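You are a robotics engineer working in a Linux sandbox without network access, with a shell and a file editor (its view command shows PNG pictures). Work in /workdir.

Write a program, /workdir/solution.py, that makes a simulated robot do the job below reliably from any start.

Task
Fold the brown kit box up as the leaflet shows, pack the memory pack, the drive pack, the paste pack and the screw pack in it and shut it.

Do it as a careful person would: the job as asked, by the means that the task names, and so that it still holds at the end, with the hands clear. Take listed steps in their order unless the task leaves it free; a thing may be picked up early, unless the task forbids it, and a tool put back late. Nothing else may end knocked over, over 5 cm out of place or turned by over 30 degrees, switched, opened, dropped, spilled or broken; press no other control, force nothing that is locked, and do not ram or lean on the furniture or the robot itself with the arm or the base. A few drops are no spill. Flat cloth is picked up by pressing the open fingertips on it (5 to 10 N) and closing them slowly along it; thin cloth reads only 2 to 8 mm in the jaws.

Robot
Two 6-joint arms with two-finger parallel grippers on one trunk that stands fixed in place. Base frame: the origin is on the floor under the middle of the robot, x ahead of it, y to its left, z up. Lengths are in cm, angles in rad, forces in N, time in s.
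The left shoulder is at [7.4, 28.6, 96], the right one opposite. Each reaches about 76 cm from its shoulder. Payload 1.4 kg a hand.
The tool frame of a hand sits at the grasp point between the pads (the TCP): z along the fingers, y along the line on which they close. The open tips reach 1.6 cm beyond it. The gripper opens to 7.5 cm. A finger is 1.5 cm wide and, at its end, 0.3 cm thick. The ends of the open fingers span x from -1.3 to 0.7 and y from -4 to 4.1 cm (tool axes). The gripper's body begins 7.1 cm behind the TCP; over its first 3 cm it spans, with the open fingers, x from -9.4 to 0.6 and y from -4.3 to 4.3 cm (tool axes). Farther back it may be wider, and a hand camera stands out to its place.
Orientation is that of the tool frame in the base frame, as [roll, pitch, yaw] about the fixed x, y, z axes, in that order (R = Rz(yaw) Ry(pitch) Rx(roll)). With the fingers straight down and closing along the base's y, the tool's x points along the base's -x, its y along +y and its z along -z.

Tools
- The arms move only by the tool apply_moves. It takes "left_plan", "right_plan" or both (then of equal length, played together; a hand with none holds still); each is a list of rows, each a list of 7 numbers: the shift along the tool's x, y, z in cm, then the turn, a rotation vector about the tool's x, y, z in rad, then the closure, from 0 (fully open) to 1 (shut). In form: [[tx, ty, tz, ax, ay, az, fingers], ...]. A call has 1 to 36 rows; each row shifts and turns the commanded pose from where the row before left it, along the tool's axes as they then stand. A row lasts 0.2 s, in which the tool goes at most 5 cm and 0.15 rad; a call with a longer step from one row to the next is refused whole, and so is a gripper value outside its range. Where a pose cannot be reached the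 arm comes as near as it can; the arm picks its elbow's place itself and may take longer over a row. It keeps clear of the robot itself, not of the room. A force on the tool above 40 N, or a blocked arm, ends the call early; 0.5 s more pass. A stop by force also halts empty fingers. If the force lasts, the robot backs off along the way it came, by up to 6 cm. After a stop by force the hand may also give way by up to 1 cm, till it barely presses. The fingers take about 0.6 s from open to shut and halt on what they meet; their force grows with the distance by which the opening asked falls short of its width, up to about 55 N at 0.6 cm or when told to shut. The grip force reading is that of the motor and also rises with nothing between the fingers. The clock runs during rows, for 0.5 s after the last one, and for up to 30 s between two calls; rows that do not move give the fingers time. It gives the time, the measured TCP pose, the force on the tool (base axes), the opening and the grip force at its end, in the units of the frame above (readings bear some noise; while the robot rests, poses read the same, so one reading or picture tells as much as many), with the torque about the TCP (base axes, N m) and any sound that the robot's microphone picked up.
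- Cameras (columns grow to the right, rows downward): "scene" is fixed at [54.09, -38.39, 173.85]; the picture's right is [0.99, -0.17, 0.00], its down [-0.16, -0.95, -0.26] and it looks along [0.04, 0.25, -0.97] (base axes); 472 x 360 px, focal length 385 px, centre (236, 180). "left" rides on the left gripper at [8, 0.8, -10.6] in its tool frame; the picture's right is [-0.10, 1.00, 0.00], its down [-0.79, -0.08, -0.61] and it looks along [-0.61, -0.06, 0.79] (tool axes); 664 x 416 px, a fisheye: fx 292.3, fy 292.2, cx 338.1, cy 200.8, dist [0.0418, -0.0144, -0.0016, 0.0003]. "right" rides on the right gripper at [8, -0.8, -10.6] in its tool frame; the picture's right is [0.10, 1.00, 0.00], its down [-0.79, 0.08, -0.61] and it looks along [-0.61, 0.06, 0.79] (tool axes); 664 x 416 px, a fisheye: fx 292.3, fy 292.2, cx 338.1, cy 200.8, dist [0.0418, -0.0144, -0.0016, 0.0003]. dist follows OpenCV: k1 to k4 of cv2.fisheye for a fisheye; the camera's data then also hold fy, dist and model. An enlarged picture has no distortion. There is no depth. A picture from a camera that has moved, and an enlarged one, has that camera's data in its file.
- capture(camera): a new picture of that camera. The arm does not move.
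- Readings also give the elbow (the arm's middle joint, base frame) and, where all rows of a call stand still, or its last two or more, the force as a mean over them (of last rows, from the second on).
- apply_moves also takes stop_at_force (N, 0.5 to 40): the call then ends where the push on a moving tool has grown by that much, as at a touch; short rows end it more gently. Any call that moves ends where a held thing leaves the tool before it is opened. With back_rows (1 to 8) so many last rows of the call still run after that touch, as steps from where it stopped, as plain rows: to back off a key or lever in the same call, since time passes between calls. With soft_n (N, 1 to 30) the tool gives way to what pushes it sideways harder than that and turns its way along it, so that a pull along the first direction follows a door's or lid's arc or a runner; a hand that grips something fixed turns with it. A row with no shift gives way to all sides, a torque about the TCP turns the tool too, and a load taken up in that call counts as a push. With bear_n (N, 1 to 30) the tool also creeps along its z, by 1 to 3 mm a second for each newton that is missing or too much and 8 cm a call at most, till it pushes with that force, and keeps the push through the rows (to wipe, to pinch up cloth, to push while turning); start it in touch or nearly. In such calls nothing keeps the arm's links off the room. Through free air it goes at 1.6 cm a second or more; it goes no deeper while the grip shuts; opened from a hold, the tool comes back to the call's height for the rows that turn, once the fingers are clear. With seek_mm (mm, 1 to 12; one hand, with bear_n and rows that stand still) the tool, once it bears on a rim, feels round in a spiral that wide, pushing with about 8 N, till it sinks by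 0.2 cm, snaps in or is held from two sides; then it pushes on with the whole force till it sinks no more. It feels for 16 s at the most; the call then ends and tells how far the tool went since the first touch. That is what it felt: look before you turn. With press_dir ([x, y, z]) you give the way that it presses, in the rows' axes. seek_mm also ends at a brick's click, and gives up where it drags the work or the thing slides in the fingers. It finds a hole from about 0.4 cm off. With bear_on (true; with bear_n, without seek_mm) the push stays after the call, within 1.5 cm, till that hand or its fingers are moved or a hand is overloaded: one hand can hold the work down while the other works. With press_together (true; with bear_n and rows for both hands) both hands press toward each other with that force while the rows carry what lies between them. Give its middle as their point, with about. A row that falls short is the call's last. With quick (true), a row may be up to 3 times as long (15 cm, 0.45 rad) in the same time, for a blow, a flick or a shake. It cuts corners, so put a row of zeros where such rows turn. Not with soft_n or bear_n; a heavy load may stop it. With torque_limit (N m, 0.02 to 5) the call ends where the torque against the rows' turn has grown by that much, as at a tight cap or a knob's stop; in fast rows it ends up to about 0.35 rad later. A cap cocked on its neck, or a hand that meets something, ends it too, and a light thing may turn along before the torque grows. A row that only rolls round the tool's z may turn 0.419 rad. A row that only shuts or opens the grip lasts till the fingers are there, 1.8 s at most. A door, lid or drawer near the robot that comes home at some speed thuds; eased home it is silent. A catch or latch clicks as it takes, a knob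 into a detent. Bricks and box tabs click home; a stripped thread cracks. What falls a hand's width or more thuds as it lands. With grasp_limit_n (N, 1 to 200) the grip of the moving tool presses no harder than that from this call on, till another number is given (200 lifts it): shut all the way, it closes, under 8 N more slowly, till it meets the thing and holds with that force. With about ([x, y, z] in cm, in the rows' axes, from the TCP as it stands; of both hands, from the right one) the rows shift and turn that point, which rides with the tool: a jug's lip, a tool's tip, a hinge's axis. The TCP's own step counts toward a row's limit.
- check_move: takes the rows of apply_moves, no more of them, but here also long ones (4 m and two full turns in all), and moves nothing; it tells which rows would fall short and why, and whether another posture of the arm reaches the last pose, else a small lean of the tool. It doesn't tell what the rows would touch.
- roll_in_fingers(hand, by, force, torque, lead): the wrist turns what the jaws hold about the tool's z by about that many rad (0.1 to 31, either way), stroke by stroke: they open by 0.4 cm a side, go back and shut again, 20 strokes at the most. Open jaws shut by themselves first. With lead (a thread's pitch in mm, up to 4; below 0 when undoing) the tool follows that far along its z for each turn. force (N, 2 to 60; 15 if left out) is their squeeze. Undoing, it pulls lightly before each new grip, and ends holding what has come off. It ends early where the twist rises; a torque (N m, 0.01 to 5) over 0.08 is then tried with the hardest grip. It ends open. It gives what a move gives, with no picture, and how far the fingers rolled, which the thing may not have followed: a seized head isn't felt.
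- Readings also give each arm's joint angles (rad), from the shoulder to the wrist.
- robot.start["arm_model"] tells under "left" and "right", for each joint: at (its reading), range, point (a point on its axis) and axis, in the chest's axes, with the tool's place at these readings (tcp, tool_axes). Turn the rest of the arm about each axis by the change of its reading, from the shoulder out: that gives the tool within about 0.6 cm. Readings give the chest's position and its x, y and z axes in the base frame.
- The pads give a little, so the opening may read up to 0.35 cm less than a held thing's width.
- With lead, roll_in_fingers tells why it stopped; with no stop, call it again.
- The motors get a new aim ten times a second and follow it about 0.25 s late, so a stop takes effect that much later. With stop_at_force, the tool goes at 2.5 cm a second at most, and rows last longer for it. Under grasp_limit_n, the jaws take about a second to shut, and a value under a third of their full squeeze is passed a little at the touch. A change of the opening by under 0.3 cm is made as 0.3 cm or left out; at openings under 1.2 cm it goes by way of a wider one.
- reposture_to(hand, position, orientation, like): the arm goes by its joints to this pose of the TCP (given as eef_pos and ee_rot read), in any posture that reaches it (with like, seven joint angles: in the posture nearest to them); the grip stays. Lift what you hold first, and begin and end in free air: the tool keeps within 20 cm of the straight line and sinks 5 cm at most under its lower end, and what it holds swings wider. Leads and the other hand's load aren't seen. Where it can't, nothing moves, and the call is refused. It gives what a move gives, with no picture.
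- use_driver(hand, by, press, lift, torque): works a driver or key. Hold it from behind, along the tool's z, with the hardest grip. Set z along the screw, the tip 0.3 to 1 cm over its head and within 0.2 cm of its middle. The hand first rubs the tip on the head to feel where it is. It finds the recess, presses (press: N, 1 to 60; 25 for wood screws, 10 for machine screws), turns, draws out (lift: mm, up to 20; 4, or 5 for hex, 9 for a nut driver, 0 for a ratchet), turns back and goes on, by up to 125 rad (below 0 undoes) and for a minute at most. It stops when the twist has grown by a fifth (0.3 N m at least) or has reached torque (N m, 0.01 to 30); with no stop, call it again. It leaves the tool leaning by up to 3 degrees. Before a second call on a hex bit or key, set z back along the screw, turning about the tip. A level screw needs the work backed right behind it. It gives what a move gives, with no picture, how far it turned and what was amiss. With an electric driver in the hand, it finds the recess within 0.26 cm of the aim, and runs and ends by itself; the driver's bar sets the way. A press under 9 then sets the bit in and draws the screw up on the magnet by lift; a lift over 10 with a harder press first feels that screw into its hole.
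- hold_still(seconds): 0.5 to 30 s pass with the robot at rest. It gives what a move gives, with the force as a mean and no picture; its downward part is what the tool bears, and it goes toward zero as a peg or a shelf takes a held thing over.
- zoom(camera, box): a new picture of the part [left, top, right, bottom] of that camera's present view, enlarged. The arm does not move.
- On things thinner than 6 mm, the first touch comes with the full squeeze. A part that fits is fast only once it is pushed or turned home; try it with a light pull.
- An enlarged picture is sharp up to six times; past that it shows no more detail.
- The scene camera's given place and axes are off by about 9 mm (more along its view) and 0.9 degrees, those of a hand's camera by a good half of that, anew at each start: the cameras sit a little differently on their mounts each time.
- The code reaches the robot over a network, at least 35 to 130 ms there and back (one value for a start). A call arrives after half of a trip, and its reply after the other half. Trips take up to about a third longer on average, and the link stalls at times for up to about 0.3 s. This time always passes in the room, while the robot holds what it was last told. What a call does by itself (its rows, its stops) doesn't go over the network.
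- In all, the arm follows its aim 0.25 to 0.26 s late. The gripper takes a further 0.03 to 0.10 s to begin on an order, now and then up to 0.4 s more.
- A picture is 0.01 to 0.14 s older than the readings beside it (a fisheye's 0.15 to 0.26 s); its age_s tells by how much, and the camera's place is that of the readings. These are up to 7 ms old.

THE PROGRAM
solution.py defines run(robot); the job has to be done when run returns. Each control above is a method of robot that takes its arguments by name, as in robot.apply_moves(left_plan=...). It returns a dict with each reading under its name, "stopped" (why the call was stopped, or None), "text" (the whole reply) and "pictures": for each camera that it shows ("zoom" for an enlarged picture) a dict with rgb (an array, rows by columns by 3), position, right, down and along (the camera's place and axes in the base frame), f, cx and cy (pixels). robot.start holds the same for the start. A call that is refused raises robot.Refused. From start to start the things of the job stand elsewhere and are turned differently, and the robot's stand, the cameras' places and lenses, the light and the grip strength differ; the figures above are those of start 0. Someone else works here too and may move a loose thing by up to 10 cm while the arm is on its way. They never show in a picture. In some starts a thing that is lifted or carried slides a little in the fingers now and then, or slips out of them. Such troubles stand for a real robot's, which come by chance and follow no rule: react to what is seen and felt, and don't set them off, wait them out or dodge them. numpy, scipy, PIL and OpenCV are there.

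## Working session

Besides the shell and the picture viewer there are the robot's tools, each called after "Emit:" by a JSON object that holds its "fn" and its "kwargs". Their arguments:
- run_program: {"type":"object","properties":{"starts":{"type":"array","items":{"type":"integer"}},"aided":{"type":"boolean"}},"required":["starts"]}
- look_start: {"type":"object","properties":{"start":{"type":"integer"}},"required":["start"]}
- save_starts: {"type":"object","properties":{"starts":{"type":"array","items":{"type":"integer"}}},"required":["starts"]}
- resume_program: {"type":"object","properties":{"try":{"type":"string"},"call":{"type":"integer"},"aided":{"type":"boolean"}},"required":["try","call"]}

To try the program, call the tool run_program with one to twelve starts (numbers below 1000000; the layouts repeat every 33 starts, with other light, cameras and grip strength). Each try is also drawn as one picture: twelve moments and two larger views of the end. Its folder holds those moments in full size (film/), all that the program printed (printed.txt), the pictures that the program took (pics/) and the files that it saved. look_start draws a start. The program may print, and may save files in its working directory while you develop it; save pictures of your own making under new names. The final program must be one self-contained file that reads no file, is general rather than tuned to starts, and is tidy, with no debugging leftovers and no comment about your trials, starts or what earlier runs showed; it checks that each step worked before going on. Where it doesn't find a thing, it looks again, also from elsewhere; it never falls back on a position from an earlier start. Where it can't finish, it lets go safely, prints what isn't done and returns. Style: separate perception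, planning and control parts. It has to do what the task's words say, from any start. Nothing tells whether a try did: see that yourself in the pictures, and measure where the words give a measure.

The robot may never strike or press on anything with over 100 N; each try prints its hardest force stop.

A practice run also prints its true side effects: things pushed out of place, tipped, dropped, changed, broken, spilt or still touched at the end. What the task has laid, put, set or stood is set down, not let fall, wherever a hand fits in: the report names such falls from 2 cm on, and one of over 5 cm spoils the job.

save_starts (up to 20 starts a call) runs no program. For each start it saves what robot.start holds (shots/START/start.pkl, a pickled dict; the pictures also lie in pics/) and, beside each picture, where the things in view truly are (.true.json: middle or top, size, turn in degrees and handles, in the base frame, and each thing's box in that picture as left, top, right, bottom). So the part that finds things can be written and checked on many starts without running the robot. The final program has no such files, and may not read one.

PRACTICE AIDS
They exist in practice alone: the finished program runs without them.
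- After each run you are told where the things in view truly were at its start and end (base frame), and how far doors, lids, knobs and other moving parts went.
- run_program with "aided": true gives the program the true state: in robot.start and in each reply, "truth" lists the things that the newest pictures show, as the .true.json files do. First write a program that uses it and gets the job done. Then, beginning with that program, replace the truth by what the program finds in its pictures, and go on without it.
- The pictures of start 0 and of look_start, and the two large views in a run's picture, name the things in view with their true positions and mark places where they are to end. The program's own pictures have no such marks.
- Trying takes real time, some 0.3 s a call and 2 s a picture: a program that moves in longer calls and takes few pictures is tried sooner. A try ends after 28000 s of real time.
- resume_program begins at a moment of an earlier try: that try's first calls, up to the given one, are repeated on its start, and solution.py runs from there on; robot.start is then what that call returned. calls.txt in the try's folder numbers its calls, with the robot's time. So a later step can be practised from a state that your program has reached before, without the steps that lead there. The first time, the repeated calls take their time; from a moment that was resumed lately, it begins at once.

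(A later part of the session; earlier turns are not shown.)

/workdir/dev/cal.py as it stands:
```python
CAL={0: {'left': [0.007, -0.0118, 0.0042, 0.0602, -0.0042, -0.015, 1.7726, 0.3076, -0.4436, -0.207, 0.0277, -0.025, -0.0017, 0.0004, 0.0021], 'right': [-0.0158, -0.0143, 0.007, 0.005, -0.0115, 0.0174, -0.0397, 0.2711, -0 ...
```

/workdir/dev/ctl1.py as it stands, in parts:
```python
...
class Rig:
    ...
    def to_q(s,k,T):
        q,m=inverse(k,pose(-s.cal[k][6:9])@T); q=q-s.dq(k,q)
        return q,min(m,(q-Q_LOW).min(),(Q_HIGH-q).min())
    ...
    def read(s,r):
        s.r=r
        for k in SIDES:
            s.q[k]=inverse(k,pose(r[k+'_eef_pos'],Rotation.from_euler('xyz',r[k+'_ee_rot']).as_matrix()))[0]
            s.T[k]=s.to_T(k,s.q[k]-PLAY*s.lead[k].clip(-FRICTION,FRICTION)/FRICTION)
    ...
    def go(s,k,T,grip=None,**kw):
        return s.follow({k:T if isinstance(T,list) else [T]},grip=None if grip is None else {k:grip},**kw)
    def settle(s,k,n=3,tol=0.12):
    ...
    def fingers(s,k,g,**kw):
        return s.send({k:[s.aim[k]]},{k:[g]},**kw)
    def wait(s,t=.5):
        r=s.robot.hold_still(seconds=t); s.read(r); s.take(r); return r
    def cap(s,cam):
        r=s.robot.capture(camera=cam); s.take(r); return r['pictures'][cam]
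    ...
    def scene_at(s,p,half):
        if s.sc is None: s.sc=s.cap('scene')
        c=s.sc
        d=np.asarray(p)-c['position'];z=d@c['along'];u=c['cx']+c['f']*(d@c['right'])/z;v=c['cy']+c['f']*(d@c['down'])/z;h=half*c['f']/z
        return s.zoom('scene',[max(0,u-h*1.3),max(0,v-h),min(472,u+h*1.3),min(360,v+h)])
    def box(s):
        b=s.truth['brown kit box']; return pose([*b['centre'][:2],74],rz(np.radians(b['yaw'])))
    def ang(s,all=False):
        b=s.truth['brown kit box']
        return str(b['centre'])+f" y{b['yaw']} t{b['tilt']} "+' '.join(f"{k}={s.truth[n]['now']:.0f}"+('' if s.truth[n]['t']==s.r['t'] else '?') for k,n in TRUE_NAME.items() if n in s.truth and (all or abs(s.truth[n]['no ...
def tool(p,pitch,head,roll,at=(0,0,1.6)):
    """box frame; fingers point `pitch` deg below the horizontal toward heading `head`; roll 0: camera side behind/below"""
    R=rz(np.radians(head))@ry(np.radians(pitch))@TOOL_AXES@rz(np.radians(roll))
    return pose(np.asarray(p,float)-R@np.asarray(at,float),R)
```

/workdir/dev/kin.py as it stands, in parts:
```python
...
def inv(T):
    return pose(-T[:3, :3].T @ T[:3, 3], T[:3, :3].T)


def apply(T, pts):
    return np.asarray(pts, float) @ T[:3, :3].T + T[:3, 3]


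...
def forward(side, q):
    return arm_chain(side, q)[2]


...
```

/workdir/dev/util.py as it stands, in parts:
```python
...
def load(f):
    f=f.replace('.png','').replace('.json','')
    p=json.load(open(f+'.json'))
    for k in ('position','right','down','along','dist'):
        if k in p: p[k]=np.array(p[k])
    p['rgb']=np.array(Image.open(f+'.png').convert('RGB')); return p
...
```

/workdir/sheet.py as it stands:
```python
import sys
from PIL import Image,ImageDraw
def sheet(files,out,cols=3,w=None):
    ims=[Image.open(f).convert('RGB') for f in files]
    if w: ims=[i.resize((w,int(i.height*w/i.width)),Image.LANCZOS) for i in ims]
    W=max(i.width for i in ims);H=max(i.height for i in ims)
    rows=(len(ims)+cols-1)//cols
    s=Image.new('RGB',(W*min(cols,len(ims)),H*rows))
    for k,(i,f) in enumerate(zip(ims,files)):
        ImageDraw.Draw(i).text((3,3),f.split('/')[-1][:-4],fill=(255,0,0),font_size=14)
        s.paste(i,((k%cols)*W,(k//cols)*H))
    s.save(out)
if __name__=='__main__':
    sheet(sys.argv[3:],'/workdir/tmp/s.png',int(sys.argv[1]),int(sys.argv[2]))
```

```bash
cd /workdir; grep -v '^\.$' runs/010_start9/printed.txt; python3 sheet.py 4 400 $(ls runs/010_start9/pics/*left.png | grep -v 000_)
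```

```text
[-0.72  0.4  -0.57] (array([ 0.12,  0.33,  2.71, -0.46,  1.33,  1.27]), np.float64(0.32756739490531794)) (array([ 0.78,  1.09,  1.09,  0.44,  1.42, -0.3 ]), np.float64(0.5680348290161146))
above 8.9 tip [ 0.98 -0.92  1.71] want [ 1.  -1.   1.5] F [-0.54  0.16 -0.9 ] [45.8, 12.2, 74.1] y-29.0 t0 
press 10.1 tip [ 0.92 -0.94  0.34] want [ 1.  -1.   0.3] F [0.24 0.59 3.2 ] [45.8, 12.2, 74.1] y-29.0 t0 
press 11.1 tip [ 0.88 -0.9   0.31] want [ 1.  -1.  -0.5] F [0.42 1.72 4.9 ] [45.9, 12.2, 74.1] y-29.0 t0 
press 12.1 tip [ 0.91 -0.66  0.24] want [ 1.  -1.  -1.2] F [-0.98 -2.15  5.9 ] [46.0, 12.3, 74.1] y-29.0 t0 
above 14.2 tip [-15.56  -0.09   1.44] want [-15.5   0.    1.5] F [-2.56 -0.74  0.6 ] [46.0, 12.3, 74.1] y-29.0 t0 
down 15.2 tip [-15.86  -0.14   0.44] want [-15.5   0.    0.7] F [-0.48 -0.38  1.7 ] [46.0, 12.3, 74.1] y-29.0 t0 
down 16.0 tip [-15.91  -0.22   0.1 ] want [-15.5   0.    0.2] F [-2.31  0.66  7.1 ] [46.0, 12.3, 74.1] y-29.0 t0 
down 16.8 tip [-15.91  -0.24   0.07] want [-15.5   0.   -0.3] F [-7.71  1.33 18.7 ] [46.0, 12.3, 74.1] y-29.0 t0 
down 17.6 tip [-15.94  -0.18   0.04] want [-15.5   0.   -0.6] F [-8.98  2.8  23.2 ] [46.0, 12.3, 74.1] y-29.0 t0 
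slide 19.0 tip [-15.86  -0.21   0.04] want [-14.5   0.   -0.5] F [-20.05   3.18  32.5 ] [46.0, 12.3, 74.1] y-29.0 t0 
  !! stopped in row 2 (left hand): the force on the tool passed its limit at 43 N (the readings are from after the stop); the commanded pose is now the measured one ['stops so far: 1, the hardest at 43 N', 'stopped in row 2 (left hand): the force on the tool passed its limit at 43 N (the readings are from after the stop); the commanded pose is now the measured one']
slide 19.9 tip [-15.91  -0.21   0.13] want [-13.5   0.   -0.5] F [-0.31 -0.06  3.  ] [46.0, 12.4, 74.2] y-29.0 t0 
  !! None ['stops so far: 1, the hardest at 43 N']
slide 21.2 tip [-15.85  -0.24   0.13] want [-12.5   0.   -0.5] F [-9.17  1.89 11.1 ] [46.0, 12.4, 74.2] y-29.0 t0 
  !! None ['stops so far: 1, the hardest at 43 N']
lift 22.3 tip [-14.79  -0.1    0.94] want [-12.5   0.    0. ] F [ 0.34  1.45 -3.  ] [46.0, 12.4, 74.2] y-29.0 t0 
  !! None ['stops so far: 1, the hardest at 43 N']
lift 23.3 tip [-14.59  -0.03   1.53] want [-12.5   0.    0.5] F [-0.93  1.89 -2.6 ] [46.0, 12.4, 74.2] y-29.0 t0 
  !! None ['stops so far: 1, the hardest at 43 N']
lift 24.3 tip [-14.59  -0.02   1.95] want [-12.5   0.    1. ] F [-0.91  0.41 -2.4 ] [46.0, 12.4, 74.2] y-29.0 t0 
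  !! None ['stops so far: 1, the hardest at 43 N']
lift 25.3 tip [-14.52  -0.05   2.53] want [-12.5   0.    1.5] F [ 0.51  1.77 -3.7 ] [46.0, 12.4, 74.2] y-29.0 t0 
  !! None ['stops so far: 1, the hardest at 43 N']
fold 30 26.2 tip [-14.42  -0.02   2.74] want [-12.33   0.     1.75] F [-0.92  0.63 -2.7 ] [46.0, 12.4, 74.1] y-29.0 t0 
  !! None ['stops so far: 1, the hardest at 43 N']
 release 27.1 tip [-15.11  -0.19   1.66] want [-12.54   0.     1.2 ] F [ 1.58 -1.41  0.  ] [46.0, 12.4, 74.2] y-29.0 t0 
 wait 30.6 tip [-15.14  -0.2    1.64] want [-12.54   0.     1.2 ] F [ 0.89 -0.99  1.3 ] [46.0, 12.4, 74.2] y-29.0 t0 
  !! None ['stops so far: 1, the hardest at 43 N']
fold 50 32.0 tip [-13.83   0.03   3.69] want [-11.63   0.     2.68] F [-0.54  1.19 -4.4 ] [46.0, 12.4, 74.2] y-29.0 t0 
  !! None ['stops so far: 1, the hardest at 43 N']
 release 33.4 tip [-15.29  -0.19   1.69] want [-12.54   0.     1.2 ] F [-1.14 -2.69  2.9 ] [46.0, 12.4, 74.2] y-29.0 t0 
 wait 36.9 tip [-15.31  -0.21   1.68] want [-12.54   0.     1.2 ] F [ 0.02 -1.48  1.7 ] [46.0, 12.4, 74.2] y-29.0 t0 
  !! None ['stops so far: 1, the hardest at 43 N']
fold 70 38.7 tip [-12.72   0.1    4.25] want [-10.63   0.     3.29] F [-0.19  0.35 -1.4 ] [46.1, 12.4, 74.2] y-29.0 t0 
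  !! None ['stops so far: 1, the hardest at 43 N']
 release 40.4 tip [-15.28  -0.19   1.64] want [-12.54   0.     1.2 ] F [-0.47 -1.63  2.8 ] [46.1, 12.4, 74.1] y-29.0 t0 
 wait 44.0 tip [-15.3   -0.2    1.64] want [-12.54   0.     1.2 ] F [ 0.43 -1.59  2.2 ] [46.1, 12.4, 74.2] y-29.0 t0 
  !! None ['stops so far: 1, the hardest at 43 N']
fold 90 46.1 tip [-11.56   0.04   4.5 ] want [-9.45  0.    3.5 ] F [ 0.22  1.04 -3.5 ] [46.1, 12.4, 74.2] y-29.0 t0 
  !! None ['stops so far: 1, the hardest at 43 N']
 release 48.0 tip [-15.3   -0.19   1.61] want [-12.54   0.     1.2 ] F [ 1.47 -0.79  0.6 ] [46.1, 12.4, 74.2] y-29.0 t0 
 wait 51.6 tip [-15.3   -0.19   1.61] want [-12.54   0.     1.2 ] F [ 0.21 -0.8   1.6 ] [46.1, 12.4, 74.2] y-29.0 t0 
  !! None ['stops so far: 1, the hardest at 43 N']
fold 110 54.1 tip [-10.64  -0.02   3.82] want [-8.23  0.    3.29] F [-2.15 -0.05  0.6 ] [46.1, 12.4, 74.2] y-29.0 t0 
  !! None ['stops so far: 1, the hardest at 43 N']
 release 56.2 tip [-14.99  -0.13   1.97] want [-12.54   0.     1.2 ] F [ 2.36  0.28 -2.2 ] [46.1, 12.4, 74.2] y-29.0 t0 
 wait 59.9 tip [-15.01  -0.13   1.97] want [-12.54   0.     1.2 ] F [ 2.41  0.19 -1.5 ] [46.1, 12.4, 74.2] y-29.0 t0 
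 wait 70.5 tip [-15.04  -0.11   1.97] want [-12.54   0.     1.2 ] F [ 1.6   1.23 -1.7 ] [46.1, 12.4, 74.2] y-29.0 t0 
```

View /workdir/tmp/s.png

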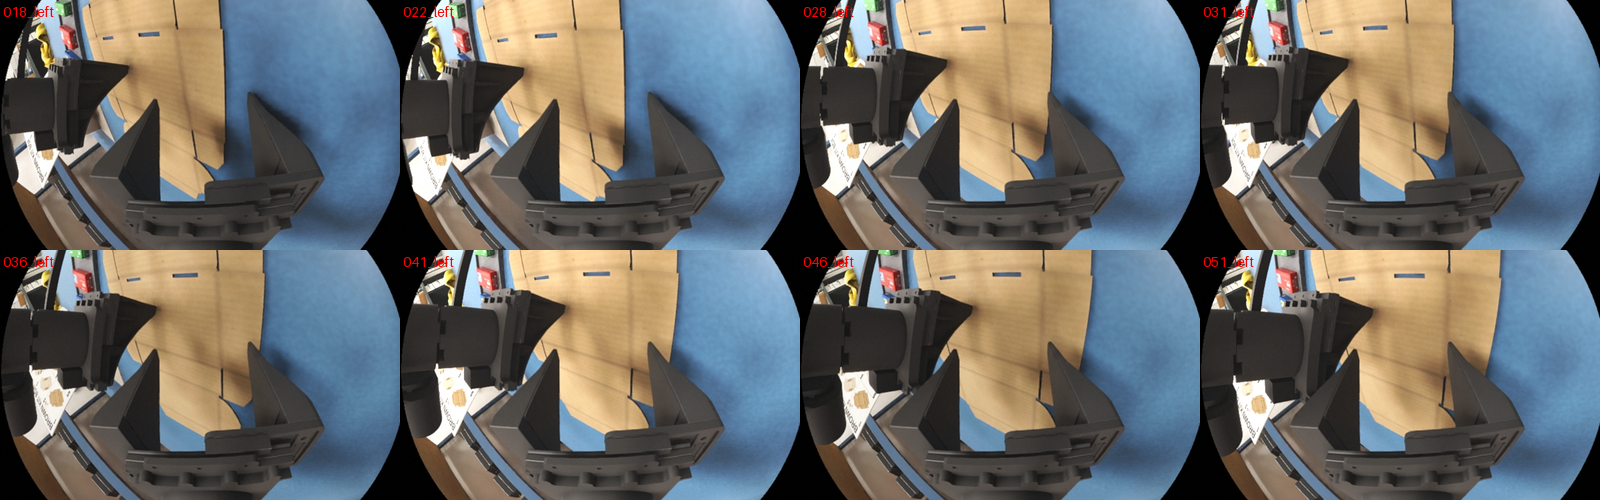

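```bash
cd /workdir; ls; ls dev; cat mk.sh
```

```text
dev
maps.py
mk.sh
pics
runs
sheet.py
shots
solution.py
start0
tmp
box0.py
cal.py
ctl0.py
ctl1.py
e1.py
e2.py
e3.py
e4.py
errfit.py
errfit_lib.py
fit0.py
hull.py
hull2.py
kin.py
mkcal.py
util.py
#!/bin/bash
# concatenate dev files into solution.py
cd /workdir; cat "$@" | grep -v -E '^from (kin|ctl0|ctl1|box0|cal|[a-z0-9_]+_dev) import \*' > solution.py
```

```bash
cd /workdir; cat dev/kin.py dev/box0.py dev/ctl1.py dev/e4.py
```

```text
import numpy as np
from scipy.spatial.transform import Rotation

# ---------------------------------------------------------------- geometry

def unit(v):
    v = np.asarray(v, float)
    return v / np.linalg.norm(v)


def turn(vec):
    return Rotation.from_rotvec(np.asarray(vec, float)).as_matrix()


def turn_vec(R):
    return Rotation.from_matrix(R).as_rotvec()


def rx(a):
    c, s = np.cos(a), np.sin(a)
    return np.array([[1, 0, 0], [0, c, -s], [0, s, c]])


def ry(a):
    c, s = np.cos(a), np.sin(a)
    return np.array([[c, 0, s], [0, 1, 0], [-s, 0, c]])


def rz(a):
    c, s = np.cos(a), np.sin(a)
    return np.array([[c, -s, 0], [s, c, 0], [0, 0, 1]])


def pose(p=(0, 0, 0), R=None):
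    T = np.eye(4)
    T[:3, 3] = p
    if R is not None:
        T[:3, :3] = R
    return T


def inv(T):
    return pose(-T[:3, :3].T @ T[:3, 3], T[:3, :3].T)


def apply(T, pts):
    return np.asarray(pts, float) @ T[:3, :3].T + T[:3, 3]


def blend(A, B, s):
    return pose(A[:3, 3] + s * (B[:3, 3] - A[:3, 3]),
                A[:3, :3] @ turn(s * turn_vec(A[:3, :3].T @ B[:3, :3])))


def gap(A, B):
    """Distance and angle between two poses."""
    c = (np.trace(A[:3, :3].T @ B[:3, :3]) - 1) / 2
    return np.linalg.norm(A[:3, 3] - B[:3, 3]), np.arccos(np.clip(c, -1, 1))


def wrap(a):
    return (a + np.pi) % (2 * np.pi) - np.pi


# ---------------------------------------------------------------- arm model

MIRROR = {"left": -1, "right": 1}
UPPER, FORE, FORE_BEND = 26.4, np.hypot(24.5, 6.0), np.arctan2(6.0, 24.5)
WRIST, HAND, HAND_SIDE, SHOULDER_OUT, SHOULDER_Z = 7.4, 16.63, 4.4, 2.0, 96.0
TOOL_AXES = np.array([[0, 0, 1.0], [0, 1, 0], [-1, 0, 0]])
Q_LOW = np.array([-2.583, -1.536, 0.035, -1.536, 0.035, -2.059])
Q_HIGH = np.array([3.019, 2.059, 3.054, 1.536, 3.107, 2.059])


def arm_base(side):
    return np.array([6.0, -30.0 * MIRROR[side], SHOULDER_Z])


def arm_chain(side, q):
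    """Joint points, joint axes and tool pose at the joint angles q."""
    m = MIRROR[side]
    R1 = rz(m * q[0])
    R2 = R1 @ ry(q[1])
    R3 = R1 @ ry(q[1] + q[2] - np.pi / 2)
    R4 = R3 @ ry(q[3])
    R5 = R4 @ rz(-m * (q[4] - np.pi / 2))
    R6 = R5 @ rx(m * q[5])
    base = arm_base(side)
    shoulder = base + R1[:, 0] * SHOULDER_OUT
    elbow = shoulder + R2[:, 2] * UPPER
    pitch = elbow + R3 @ [24.5, 0, 6.0]
    wrist = pitch + R4[:, 0] * WRIST
    tool = pose(wrist + R6 @ [HAND, 0, -HAND_SIDE], R6 @ TOOL_AXES)
    points = np.array([base, shoulder, elbow, pitch, wrist, wrist])
    axes = np.array([m * R1[:, 2], R1[:, 1], R1[:, 1], R1[:, 1], -m * R4[:, 2], m * R5[:, 0]])
    return points, axes, tool


def forward(side, q):
    return arm_chain(side, q)[2]


def jacobian(side, q):
    points, axes, tool = arm_chain(side, q)
    return np.vstack([np.cross(axes, tool[:3, 3] - points).T, axes.T])


def inverse(side, T):
    """Joint angles for tool poses (4x4, or stacked) and their least margin to a limit."""
    m = MIRROR[side]
    T = np.asarray(T)
    X, Y, Z = T[..., :3, 0], T[..., :3, 1], T[..., :3, 2]
    w = T[..., :3, 3] - HAND * Z - HAND_SIDE * X - arm_base(side)
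    yaw = np.arctan2(w[..., 1], w[..., 0])
    c, s = np.cos(yaw), np.sin(yaw)
    pitch = np.arctan2(-Z[..., 2], c * Z[..., 0] + s * Z[..., 1])
    pitch = wrap(pitch - 1.2) + 1.2
    across = lambda v: -s * v[..., 0] + c * v[..., 1]
    swing = np.arcsin(np.clip(across(Z), -1, 1))
    roll = np.arctan2(across(X), across(Y))
    r = np.hypot(w[..., 0], w[..., 1]) - SHOULDER_OUT - WRIST * np.cos(pitch)
    h = w[..., 2] + WRIST * np.sin(pitch)
    d = np.hypot(r, h)
    bend = np.arccos(np.clip((d * d - UPPER ** 2 - FORE ** 2) / (2 * UPPER * FORE), -1, 1))
    q2 = np.arctan2(r, h) - np.arctan2(FORE * np.sin(bend), UPPER + FORE * np.cos(bend))
    q3 = bend + FORE_BEND
    q = np.stack([m * yaw, q2, q3, pitch + np.pi / 2 - q2 - q3, np.pi / 2 - m * swing, m * roll], -1)
    margin = np.minimum(q - Q_LOW, Q_HIGH - q).min(-1)
    return q, np.minimum(margin, (UPPER + FORE - d) * 0.12)
from kin import *
import cv2
TABLE=74.0
CARD=0.28
def _m(poly,s): return [(s*u,v) for u,v in poly][::int(s)]
def _sym(half): return half+[(-u,v) for u,v in half[::-1]]
PANELS={'base':(None,None,None,_sym([(9.15,-6.16),(9.15,6.16)])),
 'front':('base',(0,-6.16),(-1,0),_sym([(9.3,-11.1),(9.3,-6.7),(9.15,-6.16)])),
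 'top':('front',(0,-10.96),(-1,0),_sym([(8.87,-11.64),(8.87,-10.96)])),
 'inner':('top',(0,-11.64),(-1,0),_sym([(3.2,-16.31),(3.45,-16.6),(6.6,-16.6),(6.85,-16.31),(8.57,-16.31),(8.85,-11.64)])),
 'back':('base',(0,6.16),(1,0),_sym([(9.15,6.16),(9.15,10.95)])),
 'lid':('back',(0,10.95),(1,0),_sym([(8.76,10.95),(8.76,22.24)])),
 'flap':('lid',(0,22.24),(1,0),_sym([(8.18,22.24),(7.0,26.14)]))}
for s,n in ((-1,'L'),(1,'R')):
    PANELS['side'+n]=('base',(s*9.15,0),(0,-s),_m([(9.15,-5.85),(13.93,-5.85),(13.93,5.85),(9.15,5.85)],s))
    PANELS['ear'+n]=('side'+n,(0,-5.82),(-1,0),_m([(9.42,-11.88),(12.7,-11.88),(13.72,-9.85),(13.72,-5.82),(9.42,-5.82)],s))
    PANELS['heel'+n]=('side'+n,(0,5.82),(1,0),_m([(9.42,5.82),(13.7,5.82),(13.7,9.32),(12.7,11.28),(9.42,11.28)],s))
    PANELS['wing'+n]=('lid',(s*8.76,0),(0,-s),_m([(8.76,11.5),(9.4,11.65),(10.15,12.13),(11.0,13.0),(11.85,14.3),(12.65,15.9),(12.65,19.95),(8.76,21.54)],s))
NAMES=list(PANELS); HINGES=NAMES[1:]
TRUE_NAME={'front':'front wall','top':'wall top','inner':'inner wall','back':'back wall','lid':'lid','flap':'lid flap','sideL':'left side','sideR':'right side','earL':'left front ear','earR':'right front ear','heelL':'left back ear','heelR':'right back ear','wingL':'left lid wing','wingR':'right lid wing'}
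def frames(ang):
    """flat (u,v,w) -> box frame (origin on the table); angles in degrees"""
    F={'base':pose([0,0,CARD/2])}
    for n in HINGES:
        par,p,a,_=PANELS[n]; R=turn(np.radians(ang.get(n,0))*np.array([*a,0.])); p=np.array([*p,0.])
        F[n]=F[par]@pose(p-R@p,R)
    return F
def inside(poly,P):
    poly=np.asarray(poly); x,y=P[...,0,None],P[...,1,None]; a=poly;b=np.roll(poly,-1,0)
    with np.errstate(all='ignore'):
        c=((a[:,1]>y)!=(b[:,1]>y))&(x<(b[:,0]-a[:,0])*(y-a[:,1])/(b[:,1]-a[:,1])+a[:,0])
    return c.sum(-1)%2==1
def outline(step=0.4):
    out=[]
    for i,n in enumerate(NAMES):
        poly=np.array(PANELS[n][3])
        for a,b in zip(poly,np.roll(poly,-1,0)):
            L=np.linalg.norm(b-a); t=(b-a)/L; nn=np.array([t[1],-t[0]]); m=int(L/step)
            for s in (np.arange(m)+.5)/max(m,1):
                p=a+s*(b-a)
                if not any(inside(PANELS[k][3],p+nn*d) for k in NAMES if k!=n for d in (0.1,.25,0.45)): out.append([i,*p,*nn])
    return np.array(out)
from kin import *
import json
SIDES=("left","right")
FRICTION=np.array([0.005,0.016,0.011,0.008,0.006,0.007])
SAG=np.array([0,.001,.0015,.0045,.002,0]); PLAY=np.array([.003,.001,0,0,.001,0])
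np.set_printoptions(precision=2,suppress=True,linewidth=170)
def aim_tool(z,x):
    z=unit(z); x=unit(np.asarray(x,float)-np.dot(x,z)*z)
    return np.stack([x,np.cross(z,x),z],1)
def grav(side,q):
    P,A,T=arm_chain(side,q)
    ms=[(1,1.4,(P[1]+P[2])/2),(2,1.0,(P[2]+P[3])/2),(3,0.47,(P[3]+P[4])/2),(4,0.4,P[4]+T[:3,2]*2),(5,0.7,P[4]+T[:3,2]*8+T[:3,0]*.3)]
    return np.array([sum(A[j]@np.cross(c-P[j],[0,0,-9.81*m])/100 for l,m,c in ms if l>=j) for j in range(6)])
class Rig:
    def __init__(s,robot,cal,state=None):
        s.robot=robot; s.cal={k:np.array(v) for k,v in cal.items()}; s.T={};s.q={};s.truth={}
        s.lead={k:np.zeros(6) for k in SIDES}; s.read(robot.start)
        s.aim={k:forward(k,s.q[k]) for k in SIDES}
        s.goal={k:s.T[k].copy() for k in SIDES}
        s.grip={k:0.0 for k in SIDES}
        if state is not None:
            for k in SIDES:
                s.aim[k]=np.array(state['aim'][k]); s.goal[k]=np.array(state['goal'][k]); s.grip[k]=state['grip'][k]; s.lead[k]=np.array(state['lead'][k])
        s.take(robot.start); s.sc=robot.start['pictures'].get('scene'); s.states={}
    def dq(s,k,q): return s.cal[k][:6]+SAG*grav(k,q)
    def to_q(s,k,T):
        q,m=inverse(k,pose(-s.cal[k][6:9])@T); q=q-s.dq(k,q)
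        return q,min(m,(q-Q_LOW).min(),(Q_HIGH-q).min())
    def to_T(s,k,q): return pose(s.cal[k][6:9])@forward(k,q+s.dq(k,q))
    def take(s,r):
        for t in r.get('truth',[]) or []: s.truth[t['name'].replace('brown kit box ','')]=dict(t,t=r.get('t',s.r.get('t')))
    def read(s,r):
        s.r=r
        for k in SIDES:
            s.q[k]=inverse(k,pose(r[k+'_eef_pos'],Rotation.from_euler('xyz',r[k+'_ee_rot']).as_matrix()))[0]
            s.T[k]=s.to_T(k,s.q[k]-PLAY*s.lead[k].clip(-FRICTION,FRICTION)/FRICTION)
    def send(s,aims,grips,**kw):
        n=len(next(iter(aims.values())))
        for a in range(0,n,36):
            plans={}
            for k,A in aims.items():
                rows=[]
                for T,g in zip(A[a:a+36],grips[k][a:a+36]):
                    D=inv(s.aim[k])@T; s.aim[k]=T
                    rows.append([*map(float,D[:3,3]),*map(float,turn_vec(D[:3,:3])),float(g)]); s.grip[k]=g
                plans[k+'_plan']=rows
            r=s.robot.apply_moves(**plans,**kw); s.read(r); s.take(r)
            odd=[l for l in r['text'].split('\n') if not l.startswith(('t:','left_','right_','chest','left joints','right joints'))]
            if odd or r['stopped']: print('  !!',r['stopped'],odd)
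            if r['stopped']: break
        s.states[str(r['t'])]={n:{k:np.round(getattr(s,n)[k],7).tolist() for k in SIDES} for n in ('aim','goal','grip','lead')}
        json.dump(s.states,open('states.json','w'))
        return r
    def follow(s,paths,step=2.0,astep=0.08,grip=None,joint=False,**kw):
        n=len(next(iter(paths.values()))); Q={k:[] for k in paths}; last=dict(s.goal); G={k:[] for k in paths}
        for i in range(n):
            m=1
            for k in paths:
                d,a=gap(last[k],paths[k][i]); m=max(m,int(np.ceil(max(d/step,a/astep)*(1.4 if joint else 1))))
            for k in paths:
                q0,(q1,mg)=s.to_q(k,last[k])[0],s.to_q(k,paths[k][i])
                if mg<0.0: print('  margin',k,i,mg,q1)
                for j in range(1,m+1):
                    Q[k].append(q0+(q1-q0)*j/m if joint else s.to_q(k,blend(last[k],paths[k][i],j/m))[0])
                last[k]=paths[k][i]
        aims={}
        for k in paths:
            prev=s.to_q(k,s.goal[k])[0]; aims[k]=[]
            for q in Q[k]:
                s.lead[k]=np.clip(s.lead[k]+6*(q-prev),-FRICTION,FRICTION); prev=q
                aims[k].append(forward(k,np.clip(q+s.lead[k]*(1+PLAY/FRICTION),Q_LOW+.003,Q_HIGH-.003)))
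            s.goal[k]=paths[k][-1]
            G[k]=[(grip or {}).get(k,s.grip[k])]*len(aims[k])
        return s.send(aims,G,**kw)
    def go(s,k,T,grip=None,**kw):
        return s.follow({k:T if isinstance(T,list) else [T]},grip=None if grip is None else {k:grip},**kw)
    def settle(s,k,n=3,tol=0.12):
        want=s.to_q(k,s.goal[k])[0]
        for i in range(n):
            e=want-s.q[k]+PLAY*s.lead[k].clip(-FRICTION,FRICTION)/FRICTION
            if gap(s.T[k],s.goal[k])[0]<tol: break
            big=np.abs(e)>0.002
            s.lead[k]=np.where(big,np.where(np.sign(e)==np.sign(s.lead[k]),s.lead[k]+e,np.sign(e)*FRICTION*0.8),s.lead[k]*0.7)
            s.send({k:[forward(k,want+s.lead[k]*(1+PLAY/FRICTION))]},{k:[s.grip[k]]})
        return gap(s.T[k],s.goal[k])
    def fingers(s,k,g,**kw):
        return s.send({k:[s.aim[k]]},{k:[g]},**kw)
    def wait(s,t=.5):
        r=s.robot.hold_still(seconds=t); s.read(r); s.take(r); return r
    def cap(s,cam):
        r=s.robot.capture(camera=cam); s.take(r); return r['pictures'][cam]
    def zoom(s,cam,box):
        r=s.robot.zoom(camera=cam,box=[float(b) for b in box]); s.take(r); return r['pictures']['zoom']
    def scene_at(s,p,half):
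        if s.sc is None: s.sc=s.cap('scene')
        c=s.sc
        d=np.asarray(p)-c['position'];z=d@c['along'];u=c['cx']+c['f']*(d@c['right'])/z;v=c['cy']+c['f']*(d@c['down'])/z;h=half*c['f']/z
        return s.zoom('scene',[max(0,u-h*1.3),max(0,v-h),min(472,u+h*1.3),min(360,v+h)])
    def box(s):
        b=s.truth['brown kit box']; return pose([*b['centre'][:2],74],rz(np.radians(b['yaw'])))
    def ang(s,all=False):
        b=s.truth['brown kit box']
        return str(b['centre'])+f" y{b['yaw']} t{b['tilt']} "+' '.join(f"{k}={s.truth[n]['now']:.0f}"+('' if s.truth[n]['t']==s.r['t'] else '?') for k,n in TRUE_NAME.items() if n in s.truth and (all or abs(s.truth[n]['now'])>.4))
def tool(p,pitch,head,roll,at=(0,0,1.6)):
    """box frame; fingers point `pitch` deg below the horizontal toward heading `head`; roll 0: camera side behind/below"""
    R=rz(np.radians(head))@ry(np.radians(pitch))@TOOL_AXES@rz(np.radians(roll))
    return pose(np.asarray(p,float)-R@np.asarray(at,float),R)
def run(robot):
    g=Rig(robot,CAL[9]); B=g.box()
    def rep(tag,k,at=(0,0,1.6)): print(tag,g.r['t'],'tip',apply(inv(B)@g.T[k],at),'want',apply(inv(B)@g.goal[k],at),'F',B[:3,:3].T@g.r[k+'_ft_force'],g.ang())
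    Rh=lambda z:B@tool([1,-1,z],62,90,0)
    at=(0,3.9,1.6)
    Lh=lambda u,z,p=55:B@tool([u,0,z],p,0,-90,at)
    print(Lh(-15,0)[:3,1],g.to_q('left',Lh(-15,0)),g.to_q('right',Rh(0)))
    g.follow({'left':[Lh(-17,8)],'right':[Rh(8)]},joint=True,grip={'right':1})
    g.go('right',Rh(1.5)); g.settle('right'); rep('above','right')
    for z in (.3,-.5,-1.2): g.go('right',Rh(z),step=.5); rep('press','right')
    g.go('left',Lh(-15.5,1.5)); g.settle('left'); rep('above','left',at)
    for z in (.7,.2,-.3,-.6): g.go('left',Lh(-15.5,z),step=.5); rep('down','left',at)
    g.cap('left')
    for u in (-14.5,-13.5,-12.5): g.go('left',Lh(u,-.5),step=.3); rep('slide','left',at)
    g.cap('left')
    for u,z in ((-12.5,0),(-12.5,.5),(-12.5,1),(-12.5,1.5)): g.go('left',Lh(u,z),step=.3); rep('lift','left',at)
    g.cap('left');g.scene_at(B[:3,3],18)
    for a in (30,50,70,90,110):
        P=lambda a,r=3.5:Lh(-9.15-r*np.cos(np.radians(a))-.3*np.sin(np.radians(a)),r*np.sin(np.radians(a)))
        g.go('left',P(a),step=.5); rep(f'fold {a}','left',at); g.cap('left')
        g.go('left',P(20),step=.7); rep(' release','left',at); g.wait(3); rep(' wait','left',at)
    g.wait(10); rep(' wait','left',at)
    g.scene_at(B[:3,3],18)
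    print('.\n'*700)
```

View /workdir/start0/pics/000_scene.png

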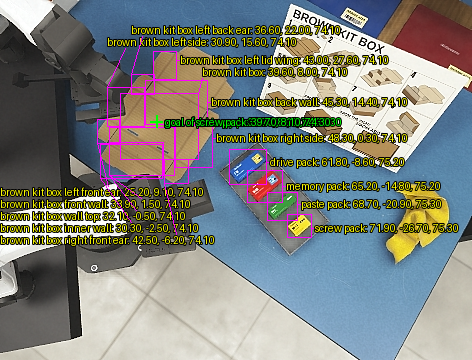

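```bash
cd /workdir; cat runs/010_start9/printed.txt | grep -v '^\.$' | cut -c1-260 | head -30; python3 - <<'E'
import sys; sys.path.insert(0,'dev'); sys.path.insert(0,'.')
import json,glob
for n in range(33):
    t=json.load(open(sorted(glob.glob(f'shots/{n}/pics/*scene*.true.json'))[0]))
    t=t if isinstance(t,list) else t['things'] if 'things' in t else t
    d={x['name']:x for x in t}
    b=d.get('brown kit box'); tr=d.get('goods tray')
    print(n,b and (b['centre'][:2],b['yaw']), tr and (tr.get('centre',tr.get('top')),tr.get('yaw')))
E
```

```text
[-0.72  0.4  -0.57] (array([ 0.12,  0.33,  2.71, -0.46,  1.33,  1.27]), np.float64(0.32756739490531794)) (array([ 0.78,  1.09,  1.09,  0.44,  1.42, -0.3 ]), np.float64(0.5680348290161146))
above 8.9 tip [ 0.98 -0.92  1.71] want [ 1.  -1.   1.5] F [-0.54  0.16 -0.9 ] [45.8, 12.2, 74.1] y-29.0 t0 
press 10.1 tip [ 0.92 -0.94  0.34] want [ 1.  -1.   0.3] F [0.24 0.59 3.2 ] [45.8, 12.2, 74.1] y-29.0 t0 
press 11.1 tip [ 0.88 -0.9   0.31] want [ 1.  -1.  -0.5] F [0.42 1.72 4.9 ] [45.9, 12.2, 74.1] y-29.0 t0 
press 12.1 tip [ 0.91 -0.66  0.24] want [ 1.  -1.  -1.2] F [-0.98 -2.15  5.9 ] [46.0, 12.3, 74.1] y-29.0 t0 
above 14.2 tip [-15.56  -0.09   1.44] want [-15.5   0.    1.5] F [-2.56 -0.74  0.6 ] [46.0, 12.3, 74.1] y-29.0 t0 
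down 15.2 tip [-15.86  -0.14   0.44] want [-15.5   0.    0.7] F [-0.48 -0.38  1.7 ] [46.0, 12.3, 74.1] y-29.0 t0 
down 16.0 tip [-15.91  -0.22   0.1 ] want [-15.5   0.    0.2] F [-2.31  0.66  7.1 ] [46.0, 12.3, 74.1] y-29.0 t0 
down 16.8 tip [-15.91  -0.24   0.07] want [-15.5   0.   -0.3] F [-7.71  1.33 18.7 ] [46.0, 12.3, 74.1] y-29.0 t0 
down 17.6 tip [-15.94  -0.18   0.04] want [-15.5   0.   -0.6] F [-8.98  2.8  23.2 ] [46.0, 12.3, 74.1] y-29.0 t0 
slide 19.0 tip [-15.86  -0.21   0.04] want [-14.5   0.   -0.5] F [-20.05   3.18  32.5 ] [46.0, 12.3, 74.1] y-29.0 t0 
  !! stopped in row 2 (left hand): the force on the tool passed its limit at 43 N (the readings are from after the stop); the commanded pose is now the measured one ['stops so far: 1, the hardest at 43 N', 'stopped in row 2 (left hand): the force on the tool p
slide 19.9 tip [-15.91  -0.21   0.13] want [-13.5   0.   -0.5] F [-0.31 -0.06  3.  ] [46.0, 12.4, 74.2] y-29.0 t0 
  !! None ['stops so far: 1, the hardest at 43 N']
slide 21.2 tip [-15.85  -0.24   0.13] want [-12.5   0.   -0.5] F [-9.17  1.89 11.1 ] [46.0, 12.4, 74.2] y-29.0 t0 
  !! None ['stops so far: 1, the hardest at 43 N']
lift 22.3 tip [-14.79  -0.1    0.94] want [-12.5   0.    0. ] F [ 0.34  1.45 -3.  ] [46.0, 12.4, 74.2] y-29.0 t0 
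  !! None ['stops so far: 1, the hardest at 43 N']
lift 23.3 tip [-14.59  -0.03   1.53] want [-12.5   0.    0.5] F [-0.93  1.89 -2.6 ] [46.0, 12.4, 74.2] y-29.0 t0 
  !! None ['stops so far: 1, the hardest at 43 N']
lift 24.3 tip [-14.59  -0.02   1.95] want [-12.5   0.    1. ] F [-0.91  0.41 -2.4 ] [46.0, 12.4, 74.2] y-29.0 t0 
  !! None ['stops so far: 1, the hardest at 43 N']
lift 25.3 tip [-14.52  -0.05   2.53] want [-12.5   0.    1.5] F [ 0.51  1.77 -3.7 ] [46.0, 12.4, 74.2] y-29.0 t0 
  !! None ['stops so far: 1, the hardest at 43 N']
fold 30 26.2 tip [-14.42  -0.02   2.74] want [-12.33   0.     1.75] F [-0.92  0.63 -2.7 ] [46.0, 12.4, 74.1] y-29.0 t0 
  !! None ['stops so far: 1, the hardest at 43 N']
 release 27.1 tip [-15.11  -0.19   1.66] want [-12.54   0.     1.2 ] F [ 1.58 -1.41  0.  ] [46.0, 12.4, 74.2] y-29.0 t0 
 wait 30.6 tip [-15.14  -0.2    1.64] want [-12.54   0.     1.2 ] F [ 0.89 -0.99  1.3 ] [46.0, 12.4, 74.2] y-29.0 t0 
  !! None ['stops so far: 1, the hardest at 43 N']
fold 50 32.0 tip [-13.83   0.03   3.69] want [-11.63   0.     2.68] F [-0.54  1.19 -4.4 ] [46.0, 12.4, 74.2] y-29.0 t0 
0 ([39.6, 8.0], -42.0) None
1 ([50.0, 22.2], -107.0) ([45.4, -13.4, 74.6], -155.0)
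2 ([31.7, 23.7], -67.0) None
3 ([38.1, 20.5], -20.0) None
4 ([27.9, 20.1], -28.0) None
5 ([37.1, 15.5], -64.0) None
6 ([51.1, 23.6], -104.0) ([42.7, -10.9, 74.6], -19.0)
7 ([44.6, 12.0], -50.0) None
8 ([42.8, 14.8], -30.0) None
9 ([45.8, 12.2], -29.0) None
10 ([39.2, 22.2], -64.0) None
11 ([42.0, 8.2], -54.0) None
12 ([25.5, 20.1], -35.0) None
13 ([33.3, 13.7], -19.0) None
14 ([42.6, 14.1], -29.0) None
15 ([34.2, 17.4], -62.0) None
16 ([49.4, 21.6], -35.0) None
17 ([48.3, 18.5], -75.0) None
18 ([41.1, 15.3], -32.0) None
19 ([43.7, 19.1], -71.0) None
20 ([39.0, 14.3], -50.0) None
21 ([42.2, 6.0], -28.0) None
22 ([38.5, 14.8], -56.0) None
23 ([29.5, 16.0], -81.0) ([50.2, -1.9, 74.6], 119.0)
24 ([40.6, 5.3], -23.0) None
25 ([44.1, 6.3], -32.0) None
26 ([41.5, 11.8], -40.0) None
27 ([33.5, 25.6], -44.0) None
28 ([44.8, 7.6], -61.0) None
29 ([40.8, 10.3], -56.0) None
30 ([43.7, 19.0], -105.0) None
31 ([37.7, 19.4], -10.0) ([56.3, 0.3, 74.6], -43.0)
32 ([42.0, 13.0], -42.0) None
```

```bash
cd /workdir; python3 - <<'E'
s=open('dev/ctl1.py').read()
old=s[s.index("            odd=[l for l"):s.index("        s.states[str")]
new='''            odd=[l for l in r['text'].split('\\n') if not l.startswith(('t:','left_','right_','chest','left joints','right joints','stops so far'))]
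            if odd: print('  !!',str(odd)[:330])
            if r['stopped'] or 'out of reach' in r['text']:
                for k in aims: s.resync(k)
                break
'''
s=s.replace(old,new)
s=s.replace("    def follow(s,","""    def resync(s,k):
        s.aim[k]=forward(k,s.q[k]); s.goal[k]=s.T[k].copy(); s.lead[k]=np.zeros(6)
    def follow(s,""")
open('dev/ctl1.py','w').write(s)
E
cat > dev/e5.py <<'E'
def run(robot):
    g=Rig(robot,CAL[9]); B=g.box()
    def rep(tag,k,at=(0,0,1.6)): print(tag,g.r['t'],'tip',apply(inv(B)@g.T[k],at),'F',(B[:3,:3].T@g.r[k+'_ft_force']).round(0),'w',g.r[k+'_grip_width'],g.r[k+'_finger_force'],g.ang())
    # one hand: inner finger on the base, outer finger on the table
    def Lh(z,lean,w=7.0,u=-8.2): return B@tool([u,0,z],90+lean,0,-90,(0,-w/2,1.6))
    print(g.to_q('left',Lh(0,0)),g.to_q('left',Lh(0,25)))
    g.go('left',Lh(6,-2.3),grip=1-7/7.5,joint=True)
    g.go('left',Lh(1.3,-2.3)); g.settle('left'); rep('above','left',(0,-3.5,1.6))
    for z in (.5,.1,-.3,-.7): g.go('left',Lh(z,-2.3),step=.5); rep('press','left',(0,-3.5,1.6))
    g.cap('left')
    for w in (6.0,5.4,5.0):
        g.fingers('left',1-w/7.5,grasp_limit_n=8); rep('close','left',(0,-g.r['left_grip_width']/2,1.6))
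    g.cap('left')
    w=g.r['left_grip_width']
    for a in (5,12,19,26):
        g.go('left',Lh(-.7,a,w,-8.2-(7-w)/2),step=.5); rep(f'lean {a}','left',(0,-w/2,1.6))
    g.cap('left'); g.scene_at(B[:3,3],18)
    g.fingers('left',0); rep('open','left'); g.wait(3); rep('wait','left')
    g.go('left',Lh(8,0)); rep('up','left'); g.scene_at(B[:3,3],18); rep('up','left')
E
./mk.sh dev/kin.py dev/box0.py dev/cal.py dev/ctl1.py dev/e5.py
```

```text
(no output)
```

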